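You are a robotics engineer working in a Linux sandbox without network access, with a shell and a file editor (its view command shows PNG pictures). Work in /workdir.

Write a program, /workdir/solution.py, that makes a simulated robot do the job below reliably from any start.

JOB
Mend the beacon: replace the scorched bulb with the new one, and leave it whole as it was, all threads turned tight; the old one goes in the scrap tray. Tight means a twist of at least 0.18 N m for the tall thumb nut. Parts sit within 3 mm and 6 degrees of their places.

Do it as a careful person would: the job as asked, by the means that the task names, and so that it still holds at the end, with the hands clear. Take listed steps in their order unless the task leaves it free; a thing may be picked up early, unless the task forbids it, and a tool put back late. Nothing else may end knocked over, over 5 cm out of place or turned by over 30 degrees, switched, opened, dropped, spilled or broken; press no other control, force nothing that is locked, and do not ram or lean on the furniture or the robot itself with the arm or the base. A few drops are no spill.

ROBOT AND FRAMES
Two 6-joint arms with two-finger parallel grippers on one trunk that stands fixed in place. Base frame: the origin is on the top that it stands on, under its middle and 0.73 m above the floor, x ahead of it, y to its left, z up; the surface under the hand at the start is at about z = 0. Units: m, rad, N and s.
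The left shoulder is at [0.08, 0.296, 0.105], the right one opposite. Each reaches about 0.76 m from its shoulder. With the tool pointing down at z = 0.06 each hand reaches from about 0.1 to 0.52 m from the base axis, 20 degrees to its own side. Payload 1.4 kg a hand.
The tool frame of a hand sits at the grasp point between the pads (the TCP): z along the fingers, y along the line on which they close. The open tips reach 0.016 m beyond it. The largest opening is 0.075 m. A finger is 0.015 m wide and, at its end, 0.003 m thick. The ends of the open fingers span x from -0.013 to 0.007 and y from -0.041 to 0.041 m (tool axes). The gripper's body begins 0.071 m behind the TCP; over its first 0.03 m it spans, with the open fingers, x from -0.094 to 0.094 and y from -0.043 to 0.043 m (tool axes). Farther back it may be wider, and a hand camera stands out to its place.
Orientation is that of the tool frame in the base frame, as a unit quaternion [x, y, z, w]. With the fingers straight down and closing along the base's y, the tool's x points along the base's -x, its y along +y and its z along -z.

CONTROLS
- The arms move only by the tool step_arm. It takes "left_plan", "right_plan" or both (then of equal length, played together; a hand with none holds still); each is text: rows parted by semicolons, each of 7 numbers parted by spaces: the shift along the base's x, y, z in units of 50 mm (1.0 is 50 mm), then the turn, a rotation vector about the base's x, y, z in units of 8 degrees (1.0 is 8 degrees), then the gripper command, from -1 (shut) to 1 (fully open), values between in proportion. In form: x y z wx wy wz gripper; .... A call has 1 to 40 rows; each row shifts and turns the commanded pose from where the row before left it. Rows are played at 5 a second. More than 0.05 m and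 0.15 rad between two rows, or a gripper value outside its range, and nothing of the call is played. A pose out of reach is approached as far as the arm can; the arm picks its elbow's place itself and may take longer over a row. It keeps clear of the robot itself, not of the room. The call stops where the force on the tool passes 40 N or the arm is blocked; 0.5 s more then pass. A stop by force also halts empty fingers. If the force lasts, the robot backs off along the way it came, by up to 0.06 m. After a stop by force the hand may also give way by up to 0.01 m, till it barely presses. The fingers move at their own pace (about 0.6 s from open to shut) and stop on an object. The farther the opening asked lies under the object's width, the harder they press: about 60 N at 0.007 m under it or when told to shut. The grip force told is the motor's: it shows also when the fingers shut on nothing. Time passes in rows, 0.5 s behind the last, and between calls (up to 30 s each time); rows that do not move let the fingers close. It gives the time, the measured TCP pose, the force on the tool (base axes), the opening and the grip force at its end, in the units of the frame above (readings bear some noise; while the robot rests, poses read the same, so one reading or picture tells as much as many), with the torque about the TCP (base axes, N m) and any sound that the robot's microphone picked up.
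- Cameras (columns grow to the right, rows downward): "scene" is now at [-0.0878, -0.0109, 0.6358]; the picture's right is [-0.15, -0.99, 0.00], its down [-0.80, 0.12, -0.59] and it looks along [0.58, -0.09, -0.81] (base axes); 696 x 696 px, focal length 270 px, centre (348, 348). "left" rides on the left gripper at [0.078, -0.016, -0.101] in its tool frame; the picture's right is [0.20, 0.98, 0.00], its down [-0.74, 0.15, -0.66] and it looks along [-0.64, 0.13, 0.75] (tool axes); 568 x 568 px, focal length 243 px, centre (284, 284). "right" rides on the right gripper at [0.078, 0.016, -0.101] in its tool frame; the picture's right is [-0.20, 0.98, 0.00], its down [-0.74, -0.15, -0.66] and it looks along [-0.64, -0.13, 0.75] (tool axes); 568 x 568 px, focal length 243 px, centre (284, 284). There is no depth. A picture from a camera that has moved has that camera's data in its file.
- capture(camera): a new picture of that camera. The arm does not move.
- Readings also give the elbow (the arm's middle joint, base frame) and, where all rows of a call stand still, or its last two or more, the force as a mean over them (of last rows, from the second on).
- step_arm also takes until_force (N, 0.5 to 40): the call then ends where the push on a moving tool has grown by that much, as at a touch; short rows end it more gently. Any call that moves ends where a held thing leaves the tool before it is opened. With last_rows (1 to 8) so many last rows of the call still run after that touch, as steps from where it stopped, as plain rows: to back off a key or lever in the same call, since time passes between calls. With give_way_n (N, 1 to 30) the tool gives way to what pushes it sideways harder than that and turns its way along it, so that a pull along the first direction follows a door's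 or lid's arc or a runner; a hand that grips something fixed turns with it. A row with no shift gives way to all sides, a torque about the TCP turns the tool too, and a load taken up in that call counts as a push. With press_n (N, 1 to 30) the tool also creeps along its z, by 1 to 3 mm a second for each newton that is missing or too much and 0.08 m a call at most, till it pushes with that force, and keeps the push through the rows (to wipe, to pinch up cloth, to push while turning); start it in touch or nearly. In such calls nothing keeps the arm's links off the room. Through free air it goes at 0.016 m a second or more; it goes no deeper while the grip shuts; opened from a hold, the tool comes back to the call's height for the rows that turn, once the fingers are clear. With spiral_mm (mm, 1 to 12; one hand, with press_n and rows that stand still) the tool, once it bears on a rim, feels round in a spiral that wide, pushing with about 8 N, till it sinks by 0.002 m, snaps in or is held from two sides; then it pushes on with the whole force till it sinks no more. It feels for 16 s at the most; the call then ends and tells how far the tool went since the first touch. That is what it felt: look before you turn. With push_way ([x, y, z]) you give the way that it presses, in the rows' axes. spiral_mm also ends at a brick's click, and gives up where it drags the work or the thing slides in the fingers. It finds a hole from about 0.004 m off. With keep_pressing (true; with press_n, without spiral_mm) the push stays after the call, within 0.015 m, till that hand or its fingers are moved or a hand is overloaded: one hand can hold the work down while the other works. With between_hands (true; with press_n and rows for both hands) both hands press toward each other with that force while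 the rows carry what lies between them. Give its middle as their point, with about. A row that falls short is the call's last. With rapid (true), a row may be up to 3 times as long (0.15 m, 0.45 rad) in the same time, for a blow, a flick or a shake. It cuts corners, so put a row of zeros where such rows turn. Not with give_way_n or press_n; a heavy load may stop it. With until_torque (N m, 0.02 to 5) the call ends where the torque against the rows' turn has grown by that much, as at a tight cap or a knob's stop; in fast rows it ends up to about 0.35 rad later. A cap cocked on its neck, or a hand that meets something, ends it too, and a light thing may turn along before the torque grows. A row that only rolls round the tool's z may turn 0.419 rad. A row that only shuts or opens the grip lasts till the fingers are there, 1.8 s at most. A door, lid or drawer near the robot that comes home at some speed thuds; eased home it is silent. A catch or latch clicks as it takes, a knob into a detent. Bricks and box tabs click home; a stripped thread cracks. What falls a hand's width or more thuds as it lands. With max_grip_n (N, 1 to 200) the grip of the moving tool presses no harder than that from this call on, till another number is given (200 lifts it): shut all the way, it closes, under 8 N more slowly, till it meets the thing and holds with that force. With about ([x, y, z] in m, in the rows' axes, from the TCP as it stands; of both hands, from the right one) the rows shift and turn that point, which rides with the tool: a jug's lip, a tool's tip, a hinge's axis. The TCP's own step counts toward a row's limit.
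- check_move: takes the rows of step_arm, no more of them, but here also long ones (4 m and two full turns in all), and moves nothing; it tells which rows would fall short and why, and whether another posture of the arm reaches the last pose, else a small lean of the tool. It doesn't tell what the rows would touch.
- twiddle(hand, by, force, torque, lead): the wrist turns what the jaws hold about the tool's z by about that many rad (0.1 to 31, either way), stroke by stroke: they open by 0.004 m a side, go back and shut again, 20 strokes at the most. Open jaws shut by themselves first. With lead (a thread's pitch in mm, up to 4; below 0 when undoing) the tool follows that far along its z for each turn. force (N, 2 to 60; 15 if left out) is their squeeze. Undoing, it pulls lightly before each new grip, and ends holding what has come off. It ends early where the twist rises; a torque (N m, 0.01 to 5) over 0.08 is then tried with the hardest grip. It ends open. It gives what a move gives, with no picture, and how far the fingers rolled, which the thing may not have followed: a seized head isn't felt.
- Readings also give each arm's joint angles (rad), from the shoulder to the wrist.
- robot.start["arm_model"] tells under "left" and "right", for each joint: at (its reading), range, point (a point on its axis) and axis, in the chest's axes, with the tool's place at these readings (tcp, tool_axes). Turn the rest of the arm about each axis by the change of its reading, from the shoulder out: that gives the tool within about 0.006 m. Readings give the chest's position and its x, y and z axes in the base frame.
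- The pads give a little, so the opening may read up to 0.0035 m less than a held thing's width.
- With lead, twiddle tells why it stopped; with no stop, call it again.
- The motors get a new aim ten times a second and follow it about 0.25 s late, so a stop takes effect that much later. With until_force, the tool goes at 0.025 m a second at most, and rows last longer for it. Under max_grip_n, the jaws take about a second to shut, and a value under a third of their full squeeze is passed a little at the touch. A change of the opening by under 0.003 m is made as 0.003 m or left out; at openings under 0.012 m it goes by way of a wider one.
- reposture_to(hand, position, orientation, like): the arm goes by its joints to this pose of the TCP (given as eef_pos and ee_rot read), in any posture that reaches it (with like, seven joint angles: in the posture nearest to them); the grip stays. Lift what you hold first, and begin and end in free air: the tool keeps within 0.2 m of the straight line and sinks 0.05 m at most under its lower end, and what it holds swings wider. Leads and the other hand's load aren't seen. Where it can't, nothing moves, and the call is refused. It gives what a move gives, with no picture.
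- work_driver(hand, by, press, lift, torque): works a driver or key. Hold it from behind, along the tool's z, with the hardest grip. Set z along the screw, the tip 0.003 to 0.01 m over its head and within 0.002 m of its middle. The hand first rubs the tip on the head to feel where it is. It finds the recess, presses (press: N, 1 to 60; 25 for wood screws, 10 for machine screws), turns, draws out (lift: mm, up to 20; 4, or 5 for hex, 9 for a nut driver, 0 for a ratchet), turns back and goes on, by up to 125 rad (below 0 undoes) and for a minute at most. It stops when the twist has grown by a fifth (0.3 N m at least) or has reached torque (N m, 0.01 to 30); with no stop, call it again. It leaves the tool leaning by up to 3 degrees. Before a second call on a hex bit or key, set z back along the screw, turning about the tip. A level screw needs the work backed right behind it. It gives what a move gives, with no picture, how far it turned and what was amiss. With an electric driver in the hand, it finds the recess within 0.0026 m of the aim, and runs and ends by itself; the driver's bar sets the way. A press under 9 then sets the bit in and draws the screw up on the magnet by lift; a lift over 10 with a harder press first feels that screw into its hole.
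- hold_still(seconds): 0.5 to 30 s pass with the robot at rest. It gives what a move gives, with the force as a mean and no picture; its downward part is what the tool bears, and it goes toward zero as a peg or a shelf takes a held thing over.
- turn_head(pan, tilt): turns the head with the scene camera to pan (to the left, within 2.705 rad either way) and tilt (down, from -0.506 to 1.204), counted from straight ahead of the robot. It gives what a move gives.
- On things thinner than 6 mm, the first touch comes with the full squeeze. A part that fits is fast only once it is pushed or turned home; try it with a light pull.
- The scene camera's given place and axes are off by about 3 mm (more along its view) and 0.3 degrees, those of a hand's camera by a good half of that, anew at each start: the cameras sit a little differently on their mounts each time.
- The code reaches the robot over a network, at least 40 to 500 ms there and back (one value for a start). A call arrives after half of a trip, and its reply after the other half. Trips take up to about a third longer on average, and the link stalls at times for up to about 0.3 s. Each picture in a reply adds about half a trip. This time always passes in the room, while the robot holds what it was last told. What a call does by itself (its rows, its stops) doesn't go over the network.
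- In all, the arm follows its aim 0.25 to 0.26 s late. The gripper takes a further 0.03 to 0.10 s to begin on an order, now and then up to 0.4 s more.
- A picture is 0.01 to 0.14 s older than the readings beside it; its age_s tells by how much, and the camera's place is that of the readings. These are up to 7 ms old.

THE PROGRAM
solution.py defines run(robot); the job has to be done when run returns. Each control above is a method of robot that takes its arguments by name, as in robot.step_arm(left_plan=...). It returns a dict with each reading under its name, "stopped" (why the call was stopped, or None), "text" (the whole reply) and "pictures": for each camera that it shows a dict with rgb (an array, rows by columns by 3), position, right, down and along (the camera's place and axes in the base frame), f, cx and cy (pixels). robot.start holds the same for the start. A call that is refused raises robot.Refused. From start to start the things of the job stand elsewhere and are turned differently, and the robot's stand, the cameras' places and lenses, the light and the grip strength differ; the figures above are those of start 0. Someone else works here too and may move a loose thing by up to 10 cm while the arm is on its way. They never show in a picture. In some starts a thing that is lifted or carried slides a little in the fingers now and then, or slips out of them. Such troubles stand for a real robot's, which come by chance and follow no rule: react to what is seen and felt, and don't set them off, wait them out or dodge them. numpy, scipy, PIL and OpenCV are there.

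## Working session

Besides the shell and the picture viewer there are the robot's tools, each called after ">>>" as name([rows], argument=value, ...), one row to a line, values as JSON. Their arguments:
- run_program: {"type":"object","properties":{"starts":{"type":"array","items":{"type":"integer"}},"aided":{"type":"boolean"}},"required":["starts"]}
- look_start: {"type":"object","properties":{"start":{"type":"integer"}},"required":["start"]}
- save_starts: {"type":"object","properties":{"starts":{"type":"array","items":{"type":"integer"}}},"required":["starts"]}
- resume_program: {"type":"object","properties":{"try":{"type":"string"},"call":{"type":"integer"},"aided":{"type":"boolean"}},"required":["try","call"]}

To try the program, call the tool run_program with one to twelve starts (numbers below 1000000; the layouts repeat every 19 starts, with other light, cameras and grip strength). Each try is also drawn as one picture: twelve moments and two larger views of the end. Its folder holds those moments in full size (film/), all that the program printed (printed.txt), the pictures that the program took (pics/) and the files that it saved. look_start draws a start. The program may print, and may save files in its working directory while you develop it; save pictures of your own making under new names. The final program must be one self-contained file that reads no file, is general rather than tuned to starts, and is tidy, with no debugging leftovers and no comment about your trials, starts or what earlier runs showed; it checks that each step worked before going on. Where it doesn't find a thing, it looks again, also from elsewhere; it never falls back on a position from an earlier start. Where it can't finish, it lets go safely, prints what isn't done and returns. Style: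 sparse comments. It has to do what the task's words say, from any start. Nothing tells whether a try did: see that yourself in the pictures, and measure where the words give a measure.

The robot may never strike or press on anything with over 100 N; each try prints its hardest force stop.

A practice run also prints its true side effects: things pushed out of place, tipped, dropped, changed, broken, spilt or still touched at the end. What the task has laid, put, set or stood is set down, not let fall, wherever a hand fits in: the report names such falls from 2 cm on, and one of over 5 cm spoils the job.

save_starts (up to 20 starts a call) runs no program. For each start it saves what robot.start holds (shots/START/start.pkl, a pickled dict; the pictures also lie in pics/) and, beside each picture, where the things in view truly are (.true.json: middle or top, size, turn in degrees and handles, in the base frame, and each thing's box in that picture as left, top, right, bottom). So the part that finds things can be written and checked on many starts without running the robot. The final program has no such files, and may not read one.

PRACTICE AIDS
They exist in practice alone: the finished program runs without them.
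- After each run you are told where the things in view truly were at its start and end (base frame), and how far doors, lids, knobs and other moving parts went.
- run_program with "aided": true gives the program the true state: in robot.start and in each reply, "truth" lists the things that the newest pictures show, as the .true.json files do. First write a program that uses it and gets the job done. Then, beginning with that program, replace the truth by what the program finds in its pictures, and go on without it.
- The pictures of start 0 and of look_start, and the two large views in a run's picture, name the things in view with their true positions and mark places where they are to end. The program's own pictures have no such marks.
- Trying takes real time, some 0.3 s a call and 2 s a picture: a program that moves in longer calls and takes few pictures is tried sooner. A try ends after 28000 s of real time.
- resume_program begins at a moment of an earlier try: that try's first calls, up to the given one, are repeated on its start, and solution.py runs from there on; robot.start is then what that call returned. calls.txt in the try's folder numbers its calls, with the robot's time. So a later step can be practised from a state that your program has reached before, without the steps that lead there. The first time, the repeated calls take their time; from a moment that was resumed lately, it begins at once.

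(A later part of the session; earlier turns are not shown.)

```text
[189] bring the guard to the table: the guard is not to be seen
[228] bring the guard to the table: the guard is not to be seen
[282] bring the guard to the table: the guard is not to be seen
[340] bring the guard to the table: the guard is not to be seen
[393] bring the guard to the table: the guard is no longer there
[444] bring the guard to the table: the guard is not to be seen
[493] bring the guard to the table: the guard is not to be seen
[532] bring the guard to the table: the guard is no longer there
[573] bring the guard to the table: no hand can take the guard
[586] bring the guard to the table: the guard has moved
[590 3082] == 5 take off the lens
[608 3121] == 6 take off the diffuser
[626 3163] == 7 put the scorched bulb in the tray
[645 3202] == 8 fit the new bulb
[672 3272] == 9 fit the diffuser
[680] INJECT drop diffuser (0.238,-0.165,0.050 h38 t14)
[682] bring the diffuser to the seat: injected
[716] bring the diffuser to the seat: the diffuser does not sit right
[723] bring the diffuser to the seat: the diffuser has moved
[730] bring the diffuser to the seat: the diffuser has moved
[755 3436] == 10 fit the lens
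[763] INJECT drop lens (0.336,0.261,0.084 h-9 t14)
[765] bring the lens to the seat: injected
[799 3530] == 11 fit the guard
[803] bring the guard to the seat: the guard has moved
[810] bring the guard to the seat: the guard has moved
[817] bring the guard to the seat: the guard has moved
[824] bring the guard to the seat: the guard is no longer there
[868] bring the guard to the seat: no clear way for the right hand
[870] bring the guard to the seat: no clear way for the right hand
[872] bring the guard to the seat: no clear way for the right hand
[873] bring the guard to the seat: no clear way for the right hand
[874] bring the guard to the seat: no clear way for the right hand
[875] bring the guard to the seat: no clear way for the right hand
[876] bring the guard to the seat: no clear way for the right hand
[877] bring the guard to the seat: no clear way for the right hand
[878] bring the guard to the seat: no clear way for the right hand
[879] Stopped: could not bring the guard to the seat

start 62: the program ran to its end; ended at 1244 s after 485 calls; force stops 0; side effects: none; picture: runs/025_start62/film.png
truly, at the start (base frame, m): red lens middle [0.34, 0.01, 0.055], turned -90.0 degrees; wire guard middle [0.34, 0.01, 0.067], turned -90.0 degrees; new bulb middle [0.169, 0.005, 0.01], turned 11.0 degrees; tall thumb nut middle [0.34, 0.074, 0.049], turned -90.0 degrees; tall thumb nut middle [0.34, -0.054, 0.049], turned -90.0 degrees; scrap tray inside top [0.45, -0.19, 0.004], turned -90.0 degrees; standby battery middle [0.44, 0.405, 0.029], turned -90.0 degrees; scrap tray middle [0.45, -0.19, 0.013], turned -90.0 degrees; red clamp bar middle [0.325, 0.425, 0.005], turned -90.0 degrees; standby battery middle [0.44, 0.465, 0.029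], turned -90.0 degrees; clear fuse cover middle [0.235, 0.43, 0.015], turned -90.0 degrees; brass thumb nut middle [0.235, 0.53, 0.009], turned 90.0 degrees; leaflet middle [0.626, 0.041, 0.133], turned -91.0 degrees; brass thumb nut middle [0.235, 0.59, 0.009], turned 90.0 degrees
truly, at the end (base frame, m): clear diffuser middle [0.22, 0.045, 0.017], turned 134.0 degrees; red lens middle [0.316, -0.181, 0.027], turned -46.0 degrees; wire guard middle [0.395, 0.24, 0.036], turned -10.0 degrees; new bulb middle [0.34, 0.01, 0.048], turned 34.0 degrees; tall thumb nut middle [0.3, 0.18, 0.014], turned 172.0 degrees; tall thumb nut middle [0.219, -0.061, 0.014], turned -25.0 degrees; scorched bulb middle [0.449, -0.194, 0.024], turned -15.0 degrees; scrap tray inside top [0.45, -0.19, 0.004], turned -90.0 degrees; clear fuse cover middle [0.235, 0.43, 0.015], turned -90.0 degrees; red clamp bar middle [0.325, 0.425, 0.005], turned -90.0 degrees; standby battery middle [0.44, 0.405, 0.029], turned -90.0 degrees; brass thumb nut middle [0.235, 0.53, 0.009], turned 90.0 degrees; scrap tray middle [0.45, -0.19, 0.013], turned -90.0 degrees; standby battery middle [0.44, 0.465, 0.029], turned -90.0 degrees; brass thumb nut middle [0.235, 0.59, 0.009], turned 90.0 degrees
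[0 0] == 0 find the things
[5 6] == 1 stand the new bulb up
[27] INJECT drop new bulb (0.177,0.007,0.064 h12 t-0)
[29] bring the new bulb to the table: injected
[69] bring the new bulb to the table: the new bulb has moved
[82] INJECT drop new bulb (0.208,-0.019,0.068 h87 t1)
[84] bring the new bulb to the table: injected
[132 347] == 2 take off the thumb nut
[162 474] == 3 take off the thumb nut
[192 599] == 4 take off the guard
[209 641] == 5 take off the lens
[227 680] == 6 take off the diffuser
[236] INJECT drop diffuser (0.340,0.013,0.088 h-90 t8)
[238] bring the diffuser to the table: injected
[251 724] == 7 put the scorched bulb in the tray
[269 762] == 8 fit the new bulb
[297 830] == 9 fit the diffuser
[305] INJECT drop diffuser (0.139,-0.000,0.077 h-75 t14)
[307] bring the diffuser to the seat: injected
[337] bring the diffuser to the seat: the diffuser is no longer there
[350] bring the diffuser to the seat: the diffuser is no longer there
[363] bring the diffuser to the seat: the diffuser is no longer there
[376] bring the diffuser to the seat: the diffuser is no longer there
[389] bring the diffuser to the seat: the diffuser is no longer there
[402] bring the diffuser to the seat: the diffuser is no longer there
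[415] bring the diffuser to the seat: the diffuser is no longer there
[428] bring the diffuser to the seat: the diffuser is no longer there
[441] bring the diffuser to the seat: the diffuser is no longer there
[454] bring the diffuser to the seat: the diffuser is no longer there
[467] bring the diffuser to the seat: the diffuser is no longer there
[480] bring the diffuser to the seat: the diffuser is no longer there
[484] Stopped: could not bring the diffuser to the seat
```

```bash
cd /workdir; wc -l src/*.py; cat src/h_plan.py
```

```text
  192 src/a_geom.py
  143 src/b_parts.py
  226 src/c_vision.py
  163 src/d_arm.py
  142 src/e_rig.py
  141 src/f_room.py
  253 src/g_eyes.py
  161 src/h_plan.py
  534 src/i_job.py
   11 src/z_run.py
 1966 total
# ---------------------------------------------------------------- choosing hands, grips and places

RISE = 0.045
TOP_TILTS = np.array([0, 0.12, -0.12, 0.25, -0.25, 0.4])
SIDE_TILTS = np.radians([54, 58, 62, 68, 78, 90, 102, 115, 130, 146, 156, 168, -168, -156, -146, -115, -102, -90, -78, -65])
STANDING_TILT = np.radians(58)


class Planner:
    """Goals: 'seat', 'tray', and on the table 'stand', 'lie' (ready to be stood up) and 'between' (for both hands)."""

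    def __init__(self, room):
        self.room, self.cal, self.chain = room, room.cal, room.rig.chain

    @staticmethod
    def opening(part, grip):
        return min(FULL, part.pinched(grip)[1] + 0.014)

    @staticmethod
    def rise(part, at_seat):
        return max(part.clear + 0.012, 0.026) if at_seat else RISE

    def reach_cost(self, hand, part, tools, opening, rise):
        stages = [raised(tools, dz) for dz in (0, rise / 3, rise)]
        return self.room.cost(hand, stages, hand_dots(hand, opening), self.room.lumps(hand, part))

    def grips(self, part):
        """Tool poses in the part's frame that come from above, with their kinds and costs."""
        down = heading(-part.pose[2, :3])
        if part.upright():
            kind, yaw = grid(np.arange(len(TOP_TILTS)), np.arange(36) * np.pi / 18)
            grips, cost = part.held_at(yaw, part.tilt + TOP_TILTS[kind]), 1.2 * np.abs(TOP_TILTS[kind])
            cost = cost + 0.05 * np.abs(wrap(yaw - part.taken_from))
        else:
            kind, yaw = grid(np.arange(len(SIDE_TILTS)), down + np.arange(24) * np.pi / 12)
            grips, cost = part.held_at(yaw, SIDE_TILTS[kind]), np.zeros(len(kind))
            if part.width < 0.03 and part.turned:
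                tilt, side, skew, aside = grid(np.arange(-0.7, 0.71, 0.14), (-1, 1), (0, -0.17, 0.17), (0.002, 0.006))
                grips = np.vstack([grips, part.held_by_ends(down, tilt, side, skew, aside)])
                kind, cost = np.r_[kind, -np.ones(len(tilt), int)], np.r_[cost, 1.5 + 2 * np.abs(skew) + 80 * aside]
        tools = part.pose @ grips
        tips = carry(tools, hand_dots('left', part.width)[:, :3])[..., 2].min(1) - carry(part.pose, part.V)[:, 2].min()
        lift = np.maximum(0.003 - tips, 0)
        ok = (tools[:, 2, 2] < -0.65) & (np.abs(tools[:, 2, 1]) < 0.3) & (lift < 0.005)
        cost = cost + 2 * np.abs(tools[:, 2, 1]) + 300 * lift
        grips = inv(part.pose) @ raised(tools, lift)
        return grips[ok], (kind if part.turned else np.arange(len(kind)))[ok], cost[ok]

    def taking(self, part, goal):
        """The best (hand, grip) with which the part can be both taken and brought to the goal, or None."""
        grips, kinds, costs = self.grips(part)
        options, known, best = [], {}, (np.inf, None)
        for hand in HANDS:
            cost = costs.copy()
            for opening in {self.opening(part, g) for g in grips}:
                k = np.array([self.opening(part, g) == opening for g in grips])
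                cost[k] += self.reach_cost(hand, part, part.pose @ grips[k], opening,
                                           self.rise(part, part.place in ('seat', 'perch')))
            options += [(cost[i], hand, i) for i in np.flatnonzero(np.isfinite(cost))]
        for cost, hand, i in sorted(options):
            if cost > best[0] or (best[1] and len(known) > (80 if goal == 'seat' else 7)):
                break
            if (hand, kinds[i]) not in known:
                known[hand, kinds[i]] = self.placing(hand, part, part.squeezed(grips[i]), goal)[0]
            if cost + known[hand, kinds[i]] < best[0]:
                best = cost + known[hand, kinds[i]], (hand, grips[i])
        return best[1]

    def seating(self, hand, part, grip):
        """As placing; a part that fits only one way round needs room to spare, since it may turn in the grip."""
        opening, rise = self.opening(part, grip), self.rise(part, True)
        yaws = np.arange(0, 2 * np.pi, np.pi / 18 if part.turned else np.pi)
        poses = self.room.seat(part) @ about('z', yaws)
        cost = self.reach_cost(hand, part, poses @ grip, opening, rise)
        cost += (0.05 if part.threaded else 0.6 if part.turned else 9) * np.minimum(np.abs(wrap(yaws)), 1)
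        if part.threaded:
            cost += self.reach_cost(hand, part, poses @ about('z', -0.8) @ grip, opening, 0.006)
        for turn in () if part.turned or np.isinf(cost.min()) else (-0.22, 0.22):
            cost += 0.4 * np.minimum(self.reach_cost(hand, part, poses @ about('z', turn) @ grip, opening, rise), 7)
        return cost.min(), poses[cost.argmin()]

    def placing(self, hand, part, grip, goal):
        """The best (cost, pose of the part) at the goal for this grip."""
        if goal == 'seat':
            return self.seating(hand, part, grip)
        opening = self.opening(part, grip)
        tilts = np.radians(np.arange(-36, 61, 4))
        wanted = {'lie': [np.pi / 2], 'tray': part.leans[:2], 'rest': part.leans}.get(goal, [0])
        off = np.abs(lean(facing(0, tilts) @ inv(grip))[:, None] - wanted).min(1)
        tilt_cost = 5 * off + 0.3 * np.abs(tilts)
        few = [i for i in np.argsort(tilt_cost) if off[i] < (0.6 if goal == 'lie' else 0.23)][:6 if off.min() > 0.1 or part.pose[2, 2] < -0.7 else 4]
        spots, spot_cost = self.spots(hand, part, goal)
        others = self.room.lumps(hand, part)
        bulk = np.vstack([b.dots() for b in part.bulk])
        best = np.inf, None
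        for first in range(0, len(spots) if few else 0, 10):
            s, t, turn = grid(np.arange(first, min(first + 10, len(spots))), few, np.linspace(-1.8, 1.8, 9))
            R = facing(heading(spots[s] - self.chain[hand].foot) + turn, tilts[t]) @ inv(grip)
            poses = part.laid(pose(R=R[:, :3, :3]), spots[s], TRAY_FLOOR if goal == 'tray' else 0.0)
            cost = spot_cost[s] + tilt_cost[t] + 0.05 * np.abs(turn)
            cost += self.reach_cost(hand, part, poses @ grip, opening, RISE)
            k = np.flatnonzero(np.isfinite(cost))
            if goal != 'tray' and len(k):
                room_left = np.min([b.distance(carry(poses[k], bulk)).min(1) for b in others], 0)
                cost[k] += np.where(room_left > 0.018, 2 * np.maximum(1 - room_left / 0.05, 0) ** 2, np.inf)
            if goal == 'lie' and len(k):
                lying = part.laid(about('z', heading(poses[k, :3, 2])) @ about('y', np.pi / 2), spots[s[k]])
                tools = lying @ part.held_at(0.0, STANDING_TILT)
                cost[k] += np.min([self.reach_cost(h, part, tools, part.width + 0.014, RISE) for h in HANDS], 0)
            if cost.min() < best[0]:
                best = cost.min(), poses[cost.argmin()]
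            if best[1] is not None and (best[0] < 1.5 or first >= 20):
                break
        return best

    def spots(self, hand, part, goal):
        """Free places for a part, the handiest first, with their costs."""
        room = self.room
        if goal == 'tray':
            xy = np.transpose(grid((0, -0.02, 0.02), (0, -0.008, 0.008), 0))
            return carry(room.tray, xy)[:, :2], 15 * norm(xy, axis=1)
        P = np.transpose(grid(np.arange(0.1, 0.5, 0.02), np.arange(-0.44, 0.45, 0.02), 0.005))
        free = np.min([b.distance(P) for b in room.lumps(hand, part)], 0) - min(part.radius, 0.04)
        out = np.array([norm(P[:, :2] - self.chain[h].foot, axis=1) for h in (HANDS if goal == 'between' else [hand])])
        ideal = 0.29 if part.upright() else 0.33
        cost = (3 * np.maximum(1 - free / 0.06, 0) ** 2 + 1.5 * norm(P[:, :2] - self.cal.beacon()[:2, 3], axis=1)
                + 40 * ((out - ideal) ** 2).max(0))
        k = np.flatnonzero((free > 0.02) & (out.min(0) > 0.17) & (out.max(0) < 0.43))
        chosen = []
        for i in k[np.argsort(cost[k])]:
            if all(norm(P[i] - P[j]) > 0.025 for j in chosen) and len(chosen) < 60:
                chosen.append(i)
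        return P[chosen, :2], cost[chosen]

    def sweep(self, nut):
        """The hand, tilt and widest range of headings for turning a nut."""
        best = 0, None
        for hand, tilt in [(h, t) for t in (0, 0.12, 0.25) for h in HANDS]:
            yaws = heading(nut.pose[:2, 3] - self.chain[hand].foot) + np.arange(-2.1, 2.1, 0.04)
            tools = pose(self.room.seat(nut)[:3, 3]) @ nut.held_at(yaws, tilt)
            cost = self.room.cost(hand, [tools, raised(tools, 0.012), raised(tools, 0.03)],
                                  hand_dots(hand, nut.width + 0.012), self.room.lumps(hand, nut), least=0.006, wanted=0.012)
            for run in np.split(np.arange(len(yaws)), np.flatnonzero(np.isinf(cost))):
                run = run[np.isfinite(cost[run])]
                while len(run) > 66:
                    run = run[1:] if cost[run[0]] > cost[run[-1]] else run[:-1]
                worth = len(run) / (1 + cost[run].mean() + 6 * tilt) if len(run) > 10 else 0
                if worth > best[0]:
                    best = worth, (hand, tilt, yaws[run[0]], yaws[run[-1]])
        return best[1]

    def vantage(self, hand, point, away, turn, tilt, clear=0.02):
        """(cost, tool pose) for a look at a point, as near as may be to the given distance, turn and tilt."""
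        d, a, t = grid((0, 0.03, -0.025, 0.06, 0.1), np.arange(-1.8, 1.81, 0.3), (0, 0.15, 0.3, 0.5, 0.7))
        R = facing(heading(point[:2] - self.chain[hand].foot) + a, t)
        tools = shifted(R, point - (away + d)[:, None] * R[:, :3, 2])
        cost = self.room.cost(hand, [tools], hand_dots(hand, FULL), self.room.lumps(hand), clear, 1.3 * clear)
        cost += 15 * np.abs(d) + np.abs(a - turn) + 1.5 * np.abs(t - tilt)
        return cost.min(), tools[cost.argmin()]
```

```bash
cd /workdir; cat src/i_job.py; cat src/z_run.py
```

```text
# ---------------------------------------------------------------- the job

PECKS = [(0, 0)] + [(r * np.cos(a), r * np.sin(a)) for r, start in ((0.0013, 0), (0.0024, 0.6))
                    for a in start + np.arange(5) * 0.8 * np.pi]
TURN = 2 * np.pi
TIGHT = 0.38


class Job:
    def __init__(self, robot):
        self.rig = Rig(robot)
        self.room = Room(self.rig)
        self.eyes, self.plan, self.cal = Eyes(self.room), Planner(self.room), self.rig.cal
        *self.nuts, self.guard, self.lens, self.diffuser, self.old, self.new = self.room.parts
        self.new.place = 'lost'
        self.active, self.calibrated = None, set()

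    # ---- moving about

    def held(self):
        return next((p for p in self.room.parts if p.place == 'hand'), None)

    def travel(self, hand, T=None, clear=0.022):
        """Go to a tool pose, or home, while the other arm waits at home."""
        rig, part = self.rig, self.held()
        if self.active not in (None, hand):
            self.travel(self.active)
        self.active, rig.lead[hand] = hand, np.zeros(6)
        if T is None or norm(gap(rig.tool(hand), T) * (1, 1, 1, 0.1, 0.1, 0.1)) > 0.06:
            rig.nudge[hand] = np.zeros(6)
        goal = self.room.home[hand] if T is None else self.cal.joints(hand, shifted(T, -rig.nudge[hand]))
        if rig.chain[hand].margin(goal) < 0:
            raise Setback('the %s hand cannot reach that far' % hand)
        dots = hand_dots(hand, rig.width(hand), [b.at(inv(part.grip)) for b in part.bulk] if part else ())
        for _ in range(2):
            way = self.room.route(hand, rig.q(hand), goal, dots, self.room.lumps(hand), clear)
            rows = rig.rows(hand, way)
            rig.play(hand, rows + rows[-1:])
            miss = gap(rig.reading(hand), rig.chain[hand].forward(goal)[0])
            if norm(miss[:3]) < 0.009 and norm(miss[3:]) < 0.04:
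                break
            rig.anchor(hand)
        else:
            if norm(miss[:3]) > 0.02 or norm(miss[3:]) > 0.09:
                self.room.shunned += [(hand, T)] if T is not None else []
                raise Setback('the %s hand fell short' % hand)
        if T is None:
            self.active = None

    def stow(self):
        if self.active:
            self.travel(self.active)

    def permit(self, hand, *poses):
        """Make sure that the robot will go to these tool poses."""
        if not self.rig.allowed(hand, [self.rig.joints(hand, T) for T in poses]):
            self.room.shunned += [(hand, T) for T in poses]
            raise Setback('the %s arm would come too near the robot' % hand)

    def back_off(self):
        """After a setback: keep hold of what is still held, else open, and rise."""
        rig, hand, part = self.rig, self.active, self.held()
        if hand is None:
            return
        if part and not self.holds(part):
            part.place, part.pose = 'lost', rig.tool(hand) @ inv(part.grip)
        if not self.held():
            rig.relax(hand)
            rig.jaws(hand, min(FULL, max(rig.opening[hand], rig.width(hand) + 0.01)))
        T = rig.tool(hand)
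        high = [dz for dz in (0.065, 0.05, 0.035, 0.02, 0.01) if T[2, 3] + dz < 0.15
                and rig.chain[hand].margin(self.cal.joints(hand, raised(T, dz))) > 0.02]
        if high:
            rig.glide(hand, raised(T, high[0]), 0.008)
        rig.anchor(hand)

    def persist(self, step, what, tries=10):
        """Repeat a step until it says that it is done."""
        for _ in range(tries):
            try:
                if step():
                    return
            except (Setback, self.rig.robot.Refused) as setback:
                print('%s: %s' % (what, setback))
                try:
                    self.back_off()
                except (Setback, self.rig.robot.Refused):
                    self.rig.anchor(self.active)
        raise Trouble('could not ' + what)

    # ---- looking

    def survey(self):
        rig, eyes, room = self.rig, self.eyes, self.room
        for hand in HANDS:
            rig.anchor(hand)
            rig.play(hand, rig.rows(hand, [room.home[hand]]))
        wanted = [eyes.find_beacon, eyes.find_tray, eyes.find_leaflet]
        for pan, tilt in [(None, None), (0, 1.0), (0.5, 1.0), (-0.5, 1.0), (0, 0.7)]:
            if pan is not None:
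                rig.call('turn_head', pan=pan, tilt=tilt)
            view = rig.look('scene')
            while wanted and wanted[0](view):
                wanted.pop(0)
            if not wanted:
                room.fence()
                return
        raise Trouble('could not find the beacon, the tray and the leaflet')

    def calibrate(self, hand):
        """Learn an arm's errors from some looks at the beacon."""
        rig, good = self.rig, 0
        centre = carry(self.cal.beacon(), 0.04 * UP)
        if hand in self.calibrated:
            return
        rig.jaws(hand, FULL)
        for away, turn, tilt in [(0.17, 0, 0.5), (0.13, -0.9, 0.15), (0.12, 0.9, 0.15), (0.11, 0, 0.7),
                                 (0.14, 0.5, 0.3), (0.14, -0.5, 0.3), (0.2, 0, 0.7)]:
            clear = 0.02 if good > 1 else 0.032
            cost, T = self.plan.vantage(hand, centre, away, turn, tilt, clear)
            if np.isinf(cost):
                continue
            self.travel(hand, T, clear + 0.005)
            good += self.eyes.look(hand, learn_mount=good < 2).placed
            if good > 3:
                self.calibrated.add(hand)
                return
        raise Setback('the %s camera does not make out the beacon' % hand)

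    def peer(self, point, turn=0.0, away=0.085, busy=None):
        """A close picture of a point, from the hand that is best placed."""
        options = {h: self.plan.vantage(h, point, away, turn, 0.15) for h in HANDS}
        hand = min(HANDS, key=lambda h: options[h][0] - 0.5 * (h == self.active) - 0.3 * (h in self.calibrated))
        if np.isinf(options[hand][0]):
            return None
        self.calibrate(hand)
        self.travel(hand, options[hand][1])
        return self.eyes.look(hand, busy)

    def confirm(self, part, T):
        """Look closely at where a lost part seems to be, from two sides."""
        eyes, p = self.eyes, part.centre(T)
        for turn, span in ((0.5, 0.022), (-0.6, 0.008)):
            view = self.peer(p, turn)
            if view is None:
                return False
            fit = eyes.recognise(part, view, [T] + list(part.rests(p[:2], floor=eyes.floor(p))), span)
            if fit.share < SEEN or fit.merit < 14:
                return False
            T, p = fit.T, part.centre(fit.T)
        part.found_at(T)
        eyes.classify(part)
        return True

    def clues(self, part):
        """Poses that a lost part may have: on what it may have fallen onto, as the head sees, then as the hands see."""
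        eyes, B = self.eyes, self.cal.beacon()
        last = carry(B, (0, -0.08, 0)) if part.pose is None else part.centre() * (1, 1, 0)
        tops = [] if part.untouched else [carry(B, TOP * UP), carry(self.room.tray, TRAY_FLOOR * UP)]
        places = [carry(B, (x, y, 0)) for x, y in ((0, -0.1), (0.16, 0), (-0.16, 0), (0, 0.1), (0.1, -0.2), (-0.1, -0.2))]

        def looks(points):
            for point in points:
                view = self.peer(point, away=0.12 if point[2] else 0.17)
                if view is not None:
                    yield from eyes.on_furniture(part, view, point) if point[2] else eyes.sightings(part, view)

        yield from looks([p for p in tops if abs(p[2] - eyes.floor(last)) < 0.001])
        self.stow()
        yield from eyes.sightings(part, eyes.look('scene'))
        yield from looks([last] + sorted(places + tops, key=lambda p: norm(p - last)))

    def search(self, part):
        tried = []
        for T in self.clues(part):
            if all(norm(part.centre(T) - p) > 0.015 for p in tried):
                if self.confirm(part, T):
                    return
                tried.append(part.centre(T))
        raise Setback('the %s is not to be seen' % part.name)

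    # ---- taking and putting down

    def approach(self, hand, part, grip, opening, rise):
        """Bring the open fingers round a part."""
        rig = self.rig
        self.calibrate(hand)
        for _ in range(3):
            self.travel(hand, raised(part.pose @ grip, rise))
            rig.jaws(hand, opening)
            view, before = self.eyes.look(hand, part), part.pose
            if part.place == 'seat':
                if part.threaded and not part.untouched:
                    self.check_seat(part, view, self.height(part))
                break
            if not self.eyes.refind(part, view):
                part.place = 'lost'
                raise Setback('the %s is no longer there' % part.name)
            self.eyes.classify(part)
            cost = self.plan.reach_cost(hand, part, (part.pose @ grip)[None], opening, rise)[0]
            if lean(inv(before) @ part.pose) > 0.2 or np.isinf(cost):
                raise Setback('the %s has moved' % part.name)
            if norm(part.centre() - part.centre(before)) < 0.008:
                break
        T = part.pose @ grip
        self.permit(hand, T)
        rig.creep(hand, raised(T, rise))
        rig.creep(hand, T, pace=0.005)
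        if rig.tool(hand)[2, 3] > T[2, 3] + 0.005:
            raise Setback('the fingers met something at the %s' % part.name)

    def grasp(self, hand, part, grip):
        rig = self.rig
        width = rig.jaws(hand, 0.0, part.force)
        if not -0.005 < width - part.pinched(grip)[1] < 0.003:
            part.place = 'seat' if part.place == 'seat' else 'lost'
            raise Setback('the grip on the %s reads %.4f m' % (part.name, width))
        part.hold(hand, inv(part.pose) @ rig.tool(hand))
        part.taken_from = heading(grip[:3, 2] - grip[:3, 0])

    def lift(self, hand, part):
        rig, T = self.rig, self.rig.tool(hand)
        was, part.place, part.untouched = part.place, 'hand', False
        top = raised(T, self.plan.rise(part, was in ('seat', 'perch')))
        if was not in ('seat', 'perch'):
            return rig.glide(hand, top, 0.01)
        rig.creep(hand, top, pace=0.004)
        for pull in (8, 16):
            if rig.tool(hand)[2, 3] < top[2, 3] - 0.008:
                rig.creep(hand, top, -pull)
        if rig.tool(hand)[2, 3] < top[2, 3] - 0.008:
            part.place = 'seat'
            raise Setback('the %s does not come off' % part.name)

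    def take(self, part, goals):
        """Pick a part up for the first of the goals that can be reached; returns that goal."""
        for goal in goals:
            choice = self.plan.taking(part, goal)
            if choice:
                hand, grip = choice
                self.approach(hand, part, grip, self.plan.opening(part, grip),
                              self.plan.rise(part, part.place in ('seat', 'perch')))
                self.grasp(hand, part, grip)
                self.lift(hand, part)
                return goal
        part.place = part.place if part.place == 'seat' else 'lost'
        raise Setback('no hand can take the %s' % part.name)

    def holds(self, part):
        return abs(self.rig.width(part.hand) + 0.001 - part.pinched(part.grip)[1]) < 0.008

    def feel(self, part):
        """Check by width and by sight how a part sits in the hand; returns whether it has slid."""
        if not self.holds(part):
            raise Setback('the %s has slipped out' % part.name)
        return self.eyes.in_hand(part, self.eyes.look(part.hand))

    def tray_stays(self, hand):
        """Look for the tray under the hand, else from the head; returns whether it is where it was."""
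        before = self.room.tray
        if not self.eyes.refind_tray(self.eyes.latest):
            self.travel(hand)
            self.active = hand
            self.eyes.find_tray(self.eyes.look('scene'))
            return False
        return norm(gap(before, self.room.tray)[:3]) < 0.012

    def bear(self, part, goal):
        """Carry a part to above its goal, minding that it may slide; returns the goal pose."""
        for _ in range(4):
            cost, G = self.plan.placing(part.hand, part, part.grip, goal)
            if np.isinf(cost):
                self.room.shunned += [(part.hand, self.room.seat(part) @ part.grip)] if goal == 'seat' else []
                break
            self.travel(part.hand, raised(G @ part.grip, self.plan.rise(part, goal == 'seat')))
            if not self.feel(part) and (goal != 'tray' or self.tray_stays(part.hand)):
                self.permit(part.hand, G @ part.grip)
                return G
        raise Setback('no good way to put down the %s' % part.name)

    def release(self, part, place, T, rise):
        rig, hand = self.rig, part.hand
        if not self.holds(part):
            raise Setback('the %s has slipped out' % part.name)
        rig.relax(hand)
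        part.place, part.pose = place, T
        rig.jaws(hand, self.plan.opening(part, part.grip))
        rig.glide(hand, raised(rig.tool(hand), rise), 0.01)
        return self.eyes.look(hand, part)

    def set_down(self, part, goal):
        rig, hand = self.rig, part.hand
        G = self.bear(part, goal)
        floor = TRAY_FLOOR if goal == 'tray' else 0.0
        G = part.laid(pose(R=G[:3, :3]), part.centre(G)[:2], floor)
        rig.glide(hand, raised(G @ part.grip, 0.012), 0.012)
        if rig.creep(hand, G @ part.grip, 2.5) > 0.008:
            raise Setback('something is under the %s' % part.name)
        view = self.release(part, 'table', part.settled(rig.tool(hand) @ inv(part.grip), floor), RISE)
        if not self.eyes.refind(part, view):
            part.place = 'lost'
            raise Setback('the %s did not stay where it was put' % part.name)
        self.eyes.classify(part)

    def fit_on(self, part):
        """Lower a part onto its seat, trying round about while it meets the rim."""
        rig, hand = self.rig, part.hand
        G = inv(self.cal.beacon()) @ self.bear(part, 'seat')
        stop = THREAD if part.threaded else 0.0

        def tool(height, aside=(0, 0)):
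            return shifted(self.cal.beacon() @ G, (*aside, height)) @ part.grip

        def line_up(height, within):
            for _ in range(3):
                rig.settle(hand, tool(height), within, 2)
                self.feel(part)
                if norm(gap(rig.tool(hand), tool(height))[:2]) < 1.3 * within:
                    break

        def goes_in(aside):
            if part.mouth - stop > 0.007:
                rig.creep(hand, tool(part.mouth - 0.006, aside), 2, 0.002)
                if rig.tool(hand)[2, 3] > tool(part.mouth - 0.003)[2, 3]:
                    return False
            rig.creep(hand, tool(stop, aside), 2.5, 0.002)
            return rig.tool(hand)[2, 3] < tool(stop + 0.0024)[2, 3]

        if part.clear > part.mouth + 0.005:
            rig.settle(hand, tool(part.clear + 0.005), 0.001, 2)
            rig.creep(hand, tool(part.mouth + 0.004), pace=0.005)
        for k, aside in enumerate(PECKS):
            if k % 3 == 0:
                line_up(part.mouth + 0.004, 0.0008 if part.threaded else 0.0005)
            if goes_in(aside):
                break
            rig.creep(hand, tool(part.mouth + 0.004, PECKS[(k + 1) % len(PECKS)]))
        else:
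            rig.creep(hand, tool(part.clear + 0.012), pace=0.005)
            raise Setback('the %s does not go onto its seat' % part.name)
        if part is self.new:
            self.push_home(part)
        if part.threaded:
            self.start_thread(part)
        view = self.release(part, 'seat', raised(self.cal.beacon() @ G, stop), min(RISE, self.plan.rise(part, True)))
        self.check_seat(part, view, stop)

    def check_seat(self, part, view, height=0.0):
        """Make sure by sight that a part is on its seat; returns how far it is off."""
        off = self.eyes.seated(part, view, height)
        for turn in () if part.threaded else (0.6, -0.6):
            if off is None:
                view = self.peer(part.centre(), turn, 0.1, part) or view
                off = self.eyes.seated(part, view, height)
        if off is None:
            part.place = 'lost'
            raise Setback('the %s is not on its seat' % part.name)
        askew = lean(off) > 0.05 or abs(heading(off[:, 0])) > 0.06 or norm(off[:2, 3]) > 0.003
        if not part.threaded and (askew or off[2, 3] > 0.003):
            part.place, part.pose = 'perch', part.pose @ off
            raise Setback('the %s does not sit right' % part.name)
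        return off

    def push_home(self, bulb):
        rig, hand = self.rig, bulb.hand
        q, rig.heard = rig.q(hand), ''
        for force in (10, 14, 17, 20, 23, 26, 29, 32):
            rows = rig.rows(hand, [rig.pushing(hand, q, force)], 0.004)
            if rig.play(hand, rows + rows[-1:], may_stop=True) or 'snap' in rig.heard:
                break
        rig.play(hand, rig.rows(hand, [q], 0.005))
        if 'snap' not in rig.heard:
            raise Setback('the bulb did not snap in')

    def bring(self, part, goal):
        """Get a part to stand on the 'table', or into the 'tray', or onto its 'seat'."""
        def step():
            if part.place == 'lost':
                self.search(part)
            if part.place == goal and (goal != 'table' or part.upright() or part is not self.new):
                return True
            if part.place == 'hand':
                can_stand = np.isfinite(self.plan.placing(part.hand, part, part.grip, 'stand')[0])
                return self.set_down(part, 'stand' if can_stand else 'rest')
            if part.threaded and part.place == 'seat':
                self.unscrew(part)
                return self.set_down(part, 'stand')
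            if goal == 'tray':
                goals = ['tray', 'between', 'lie']
            elif part.upright():
                goals = ['seat', 'between'] if goal == 'seat' else ['stand']
            else:
                goals = ['stand', 'lie']
            reached = self.take(part, goals)
            return self.fit_on(part) if reached == 'seat' else self.set_down(part, reached)

        self.persist(step, 'bring the %s to the %s' % (part.name, goal), 14)

    # ---- the nuts

    def round_nut(self, nut, tilt, yaws, height):
        return raised(pose(self.room.seat(nut)[:3, 3]) @ nut.held_at(yaws, tilt), height)

    def height(self, nut):
        return nut.pose[2, 3] - nut.seat[2, 3]

    def wind(self, nut, angle):
        nut.pose = raised(self.room.seat(nut), np.clip(self.height(nut) + angle / TURN * PITCH, 0, THREAD))
        nut.untouched = False

    def reach_nut(self, nut, undo):
        choice = self.plan.sweep(nut)
        if not choice:
            raise Setback('no hand has room to turn the nut')
        hand, tilt, low, high = choice
        start, end = (low, high) if undo else (high, low)
        self.approach(hand, nut, inv(nut.pose) @ self.round_nut(nut, tilt, start, self.height(nut)), nut.width + 0.012, 0.03)
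        self.permit(hand, *self.round_nut(nut, tilt, np.linspace(start, end, 6), self.height(nut)))
        return hand, tilt, start, end

    def arc(self, hand, nut, tilt, a, b, opening, start=None, swing=0.28):
        yaws = np.linspace(a, b, 2 + int(abs(b - a) / swing / 0.95))[1:]
        qs = self.rig.joints(hand, self.round_nut(nut, tilt, yaws, self.height(nut)))
        rows = self.rig.rows(hand, qs, swing=swing, start=start, opening=opening)
        return rows + rows[-1:]

    def strokes(self, nut, sweep, angle, bite):
        """Turn a nut by about that angle in whole strokes; begins open at the sweep's start, ends shut at its end."""
        rig, (hand, tilt, start, end) = self.rig, sweep
        wide, shut, rows = nut.width + 0.012, nut.width - bite, [(rig.aim[hand], nut.width + 0.012)]
        for k in range(max(1, int(round(angle / abs(end - start))))):
            if k:
                rows += [(rows[-1][0], wide)] + self.arc(hand, nut, tilt, end, start, wide, rows[-1][0])
            self.wind(nut, end - start)
            rows += [(rows[-1][0], shut)] + self.arc(hand, nut, tilt, start, end, shut, rows[-1][0])
        rig.play(hand, rows[1:], rapid=True, max_grip_n=200)
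        if abs(rig.width(hand) - nut.width) > 0.004:
            raise Setback('the fingers lost the nut')

    def return_stroke(self, nut, sweep):
        rig, (hand, tilt, start, end) = self.rig, sweep
        wide = nut.width + 0.012
        rig.play(hand, [(rig.aim[hand], wide)] + self.arc(hand, nut, tilt, end, start, wide), rapid=True)

    def unscrew(self, nut):
        """Undo a nut until a light pull brings it off; ends with it in the hand."""
        rig, sweep = self.rig, self.reach_nut(nut, True)
        hand = sweep[0]
        for angle in [(THREAD - self.height(nut)) / PITCH * TURN + 1.5] + [2.5] * 12:
            self.strokes(nut, sweep, angle, 0.005)
            aim, T = rig.aim[hand], rig.tool(hand)
            rig.glide(hand, raised(T, 0.01), 0.004)
            if rig.tool(hand)[2, 3] > T[2, 3] + 0.004:
                nut.pose = raised(self.room.seat(nut), THREAD)
                nut.hold(hand, inv(nut.pose) @ T)
                nut.place = 'hand'
                rig.jaws(hand, 0.0, nut.force)
                return rig.glide(hand, raised(T, 0.026), 0.008)
            rig.play(hand, [(aim, rig.opening[hand])] * 2)
            self.return_stroke(nut, sweep)
        raise Setback('the nut does not come off')

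    def start_thread(self, nut):
        rig, hand = self.rig, nut.hand
        axis = pose(self.room.seat(nut)[:3, 3])
        qs = rig.joints(hand, axis @ about('z', np.linspace(0, -0.8, 8)[1:]) @ inv(axis) @ rig.tool(hand))
        rig.play(hand, rig.rows(hand, [rig.pushing(hand, q, 2) for q in qs]))

    def tighten(self, nut):
        """Run a nut down with a light grip, then turn it firmly until the twist is there."""
        rig, sweep = self.rig, self.reach_nut(nut, False)
        hand, tilt, start, end = sweep
        free = self.height(nut) / PITCH * TURN - 2 * (start - end)
        if free > 0:
            self.strokes(nut, sweep, free, 0.003)
            self.return_stroke(nut, sweep)
        for _ in range(int(4 * TURN / (start - end))):
            rig.jaws(hand, nut.width - 0.007)
            yaw = start
            while yaw > end + 0.05 and abs(rig.twist(hand)) < TIGHT:
                to = end if abs(rig.twist(hand)) < 0.17 and yaw == start else max(end, yaw - 0.12)
                if rig.play(hand, self.arc(hand, nut, tilt, yaw, to, rig.opening[hand], swing=0.13), True,
                            **({'until_torque': 0.2} if yaw - to > 0.13 else {})):
                    to = min(start - 0.01, start + wrap(heading(np.cross(rig.tool(hand)[:3, 1], UP)) - start))
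                self.wind(nut, to - yaw)
                yaw = to
            nut.twist = abs(rig.twist(hand))
            rig.relax(hand)
            if nut.twist >= TIGHT:
                break
            self.return_stroke(nut, (hand, tilt, start, yaw))
        rig.jaws(hand, nut.width + 0.012)
        rig.glide(hand, raised(rig.tool(hand), 0.03), 0.01)
        return self.check_seat(nut, self.eyes.look(hand, nut))[2, 3] < 0.003 and nut.twist >= TIGHT

    def fasten(self, nut):
        def step():
            self.bring(nut, 'seat')
            if self.tighten(nut):
                nut.pose = self.room.seat(nut)
                return True
            print('the nut is not down tight; taking it off to start again')
            self.bring(nut, 'table')

        self.persist(step, 'tighten the nut', 4)

    # ---- the whole

    def steps(self):
        covers = [self.guard, self.lens, self.diffuser]
        yield 'find the things', self.survey
        yield 'stand the new bulb up', lambda: self.bring(self.new, 'table')
        for part in self.nuts + covers:
            yield 'take off the ' + part.name, lambda part=part: self.bring(part, 'table')
        yield 'put the scorched bulb in the tray', lambda: self.bring(self.old, 'tray')
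        for part in [self.new] + covers[::-1]:
            yield 'fit the ' + part.name, lambda part=part: self.bring(part, 'seat')
        for nut in self.nuts[::-1]:
            yield 'fit and tighten a thumb nut', lambda nut=nut: self.fasten(nut)
        yield 'withdraw the hands', lambda: self.persist(lambda: not self.stow(), 'withdraw the hands', 3)

    def give_up(self):
        def step():
            if self.held():
                self.set_down(self.held(), 'rest')
            self.stow()
            return True

        try:
            self.persist(step, 'let go', 3)
        except Trouble as trouble:
            print(trouble)


def run(robot):
    job = Job(robot)
    steps = list(job.steps())
    for i, (name, step) in enumerate(steps):
        try:
            step()
        except (Trouble, Setback, robot.Refused) as trouble:
            job.give_up()
            print('Stopped: %s. Not done: %s.' % (trouble, ', '.join(name for name, _ in steps[i:])))
            return
    print('The beacon is mended.')
```

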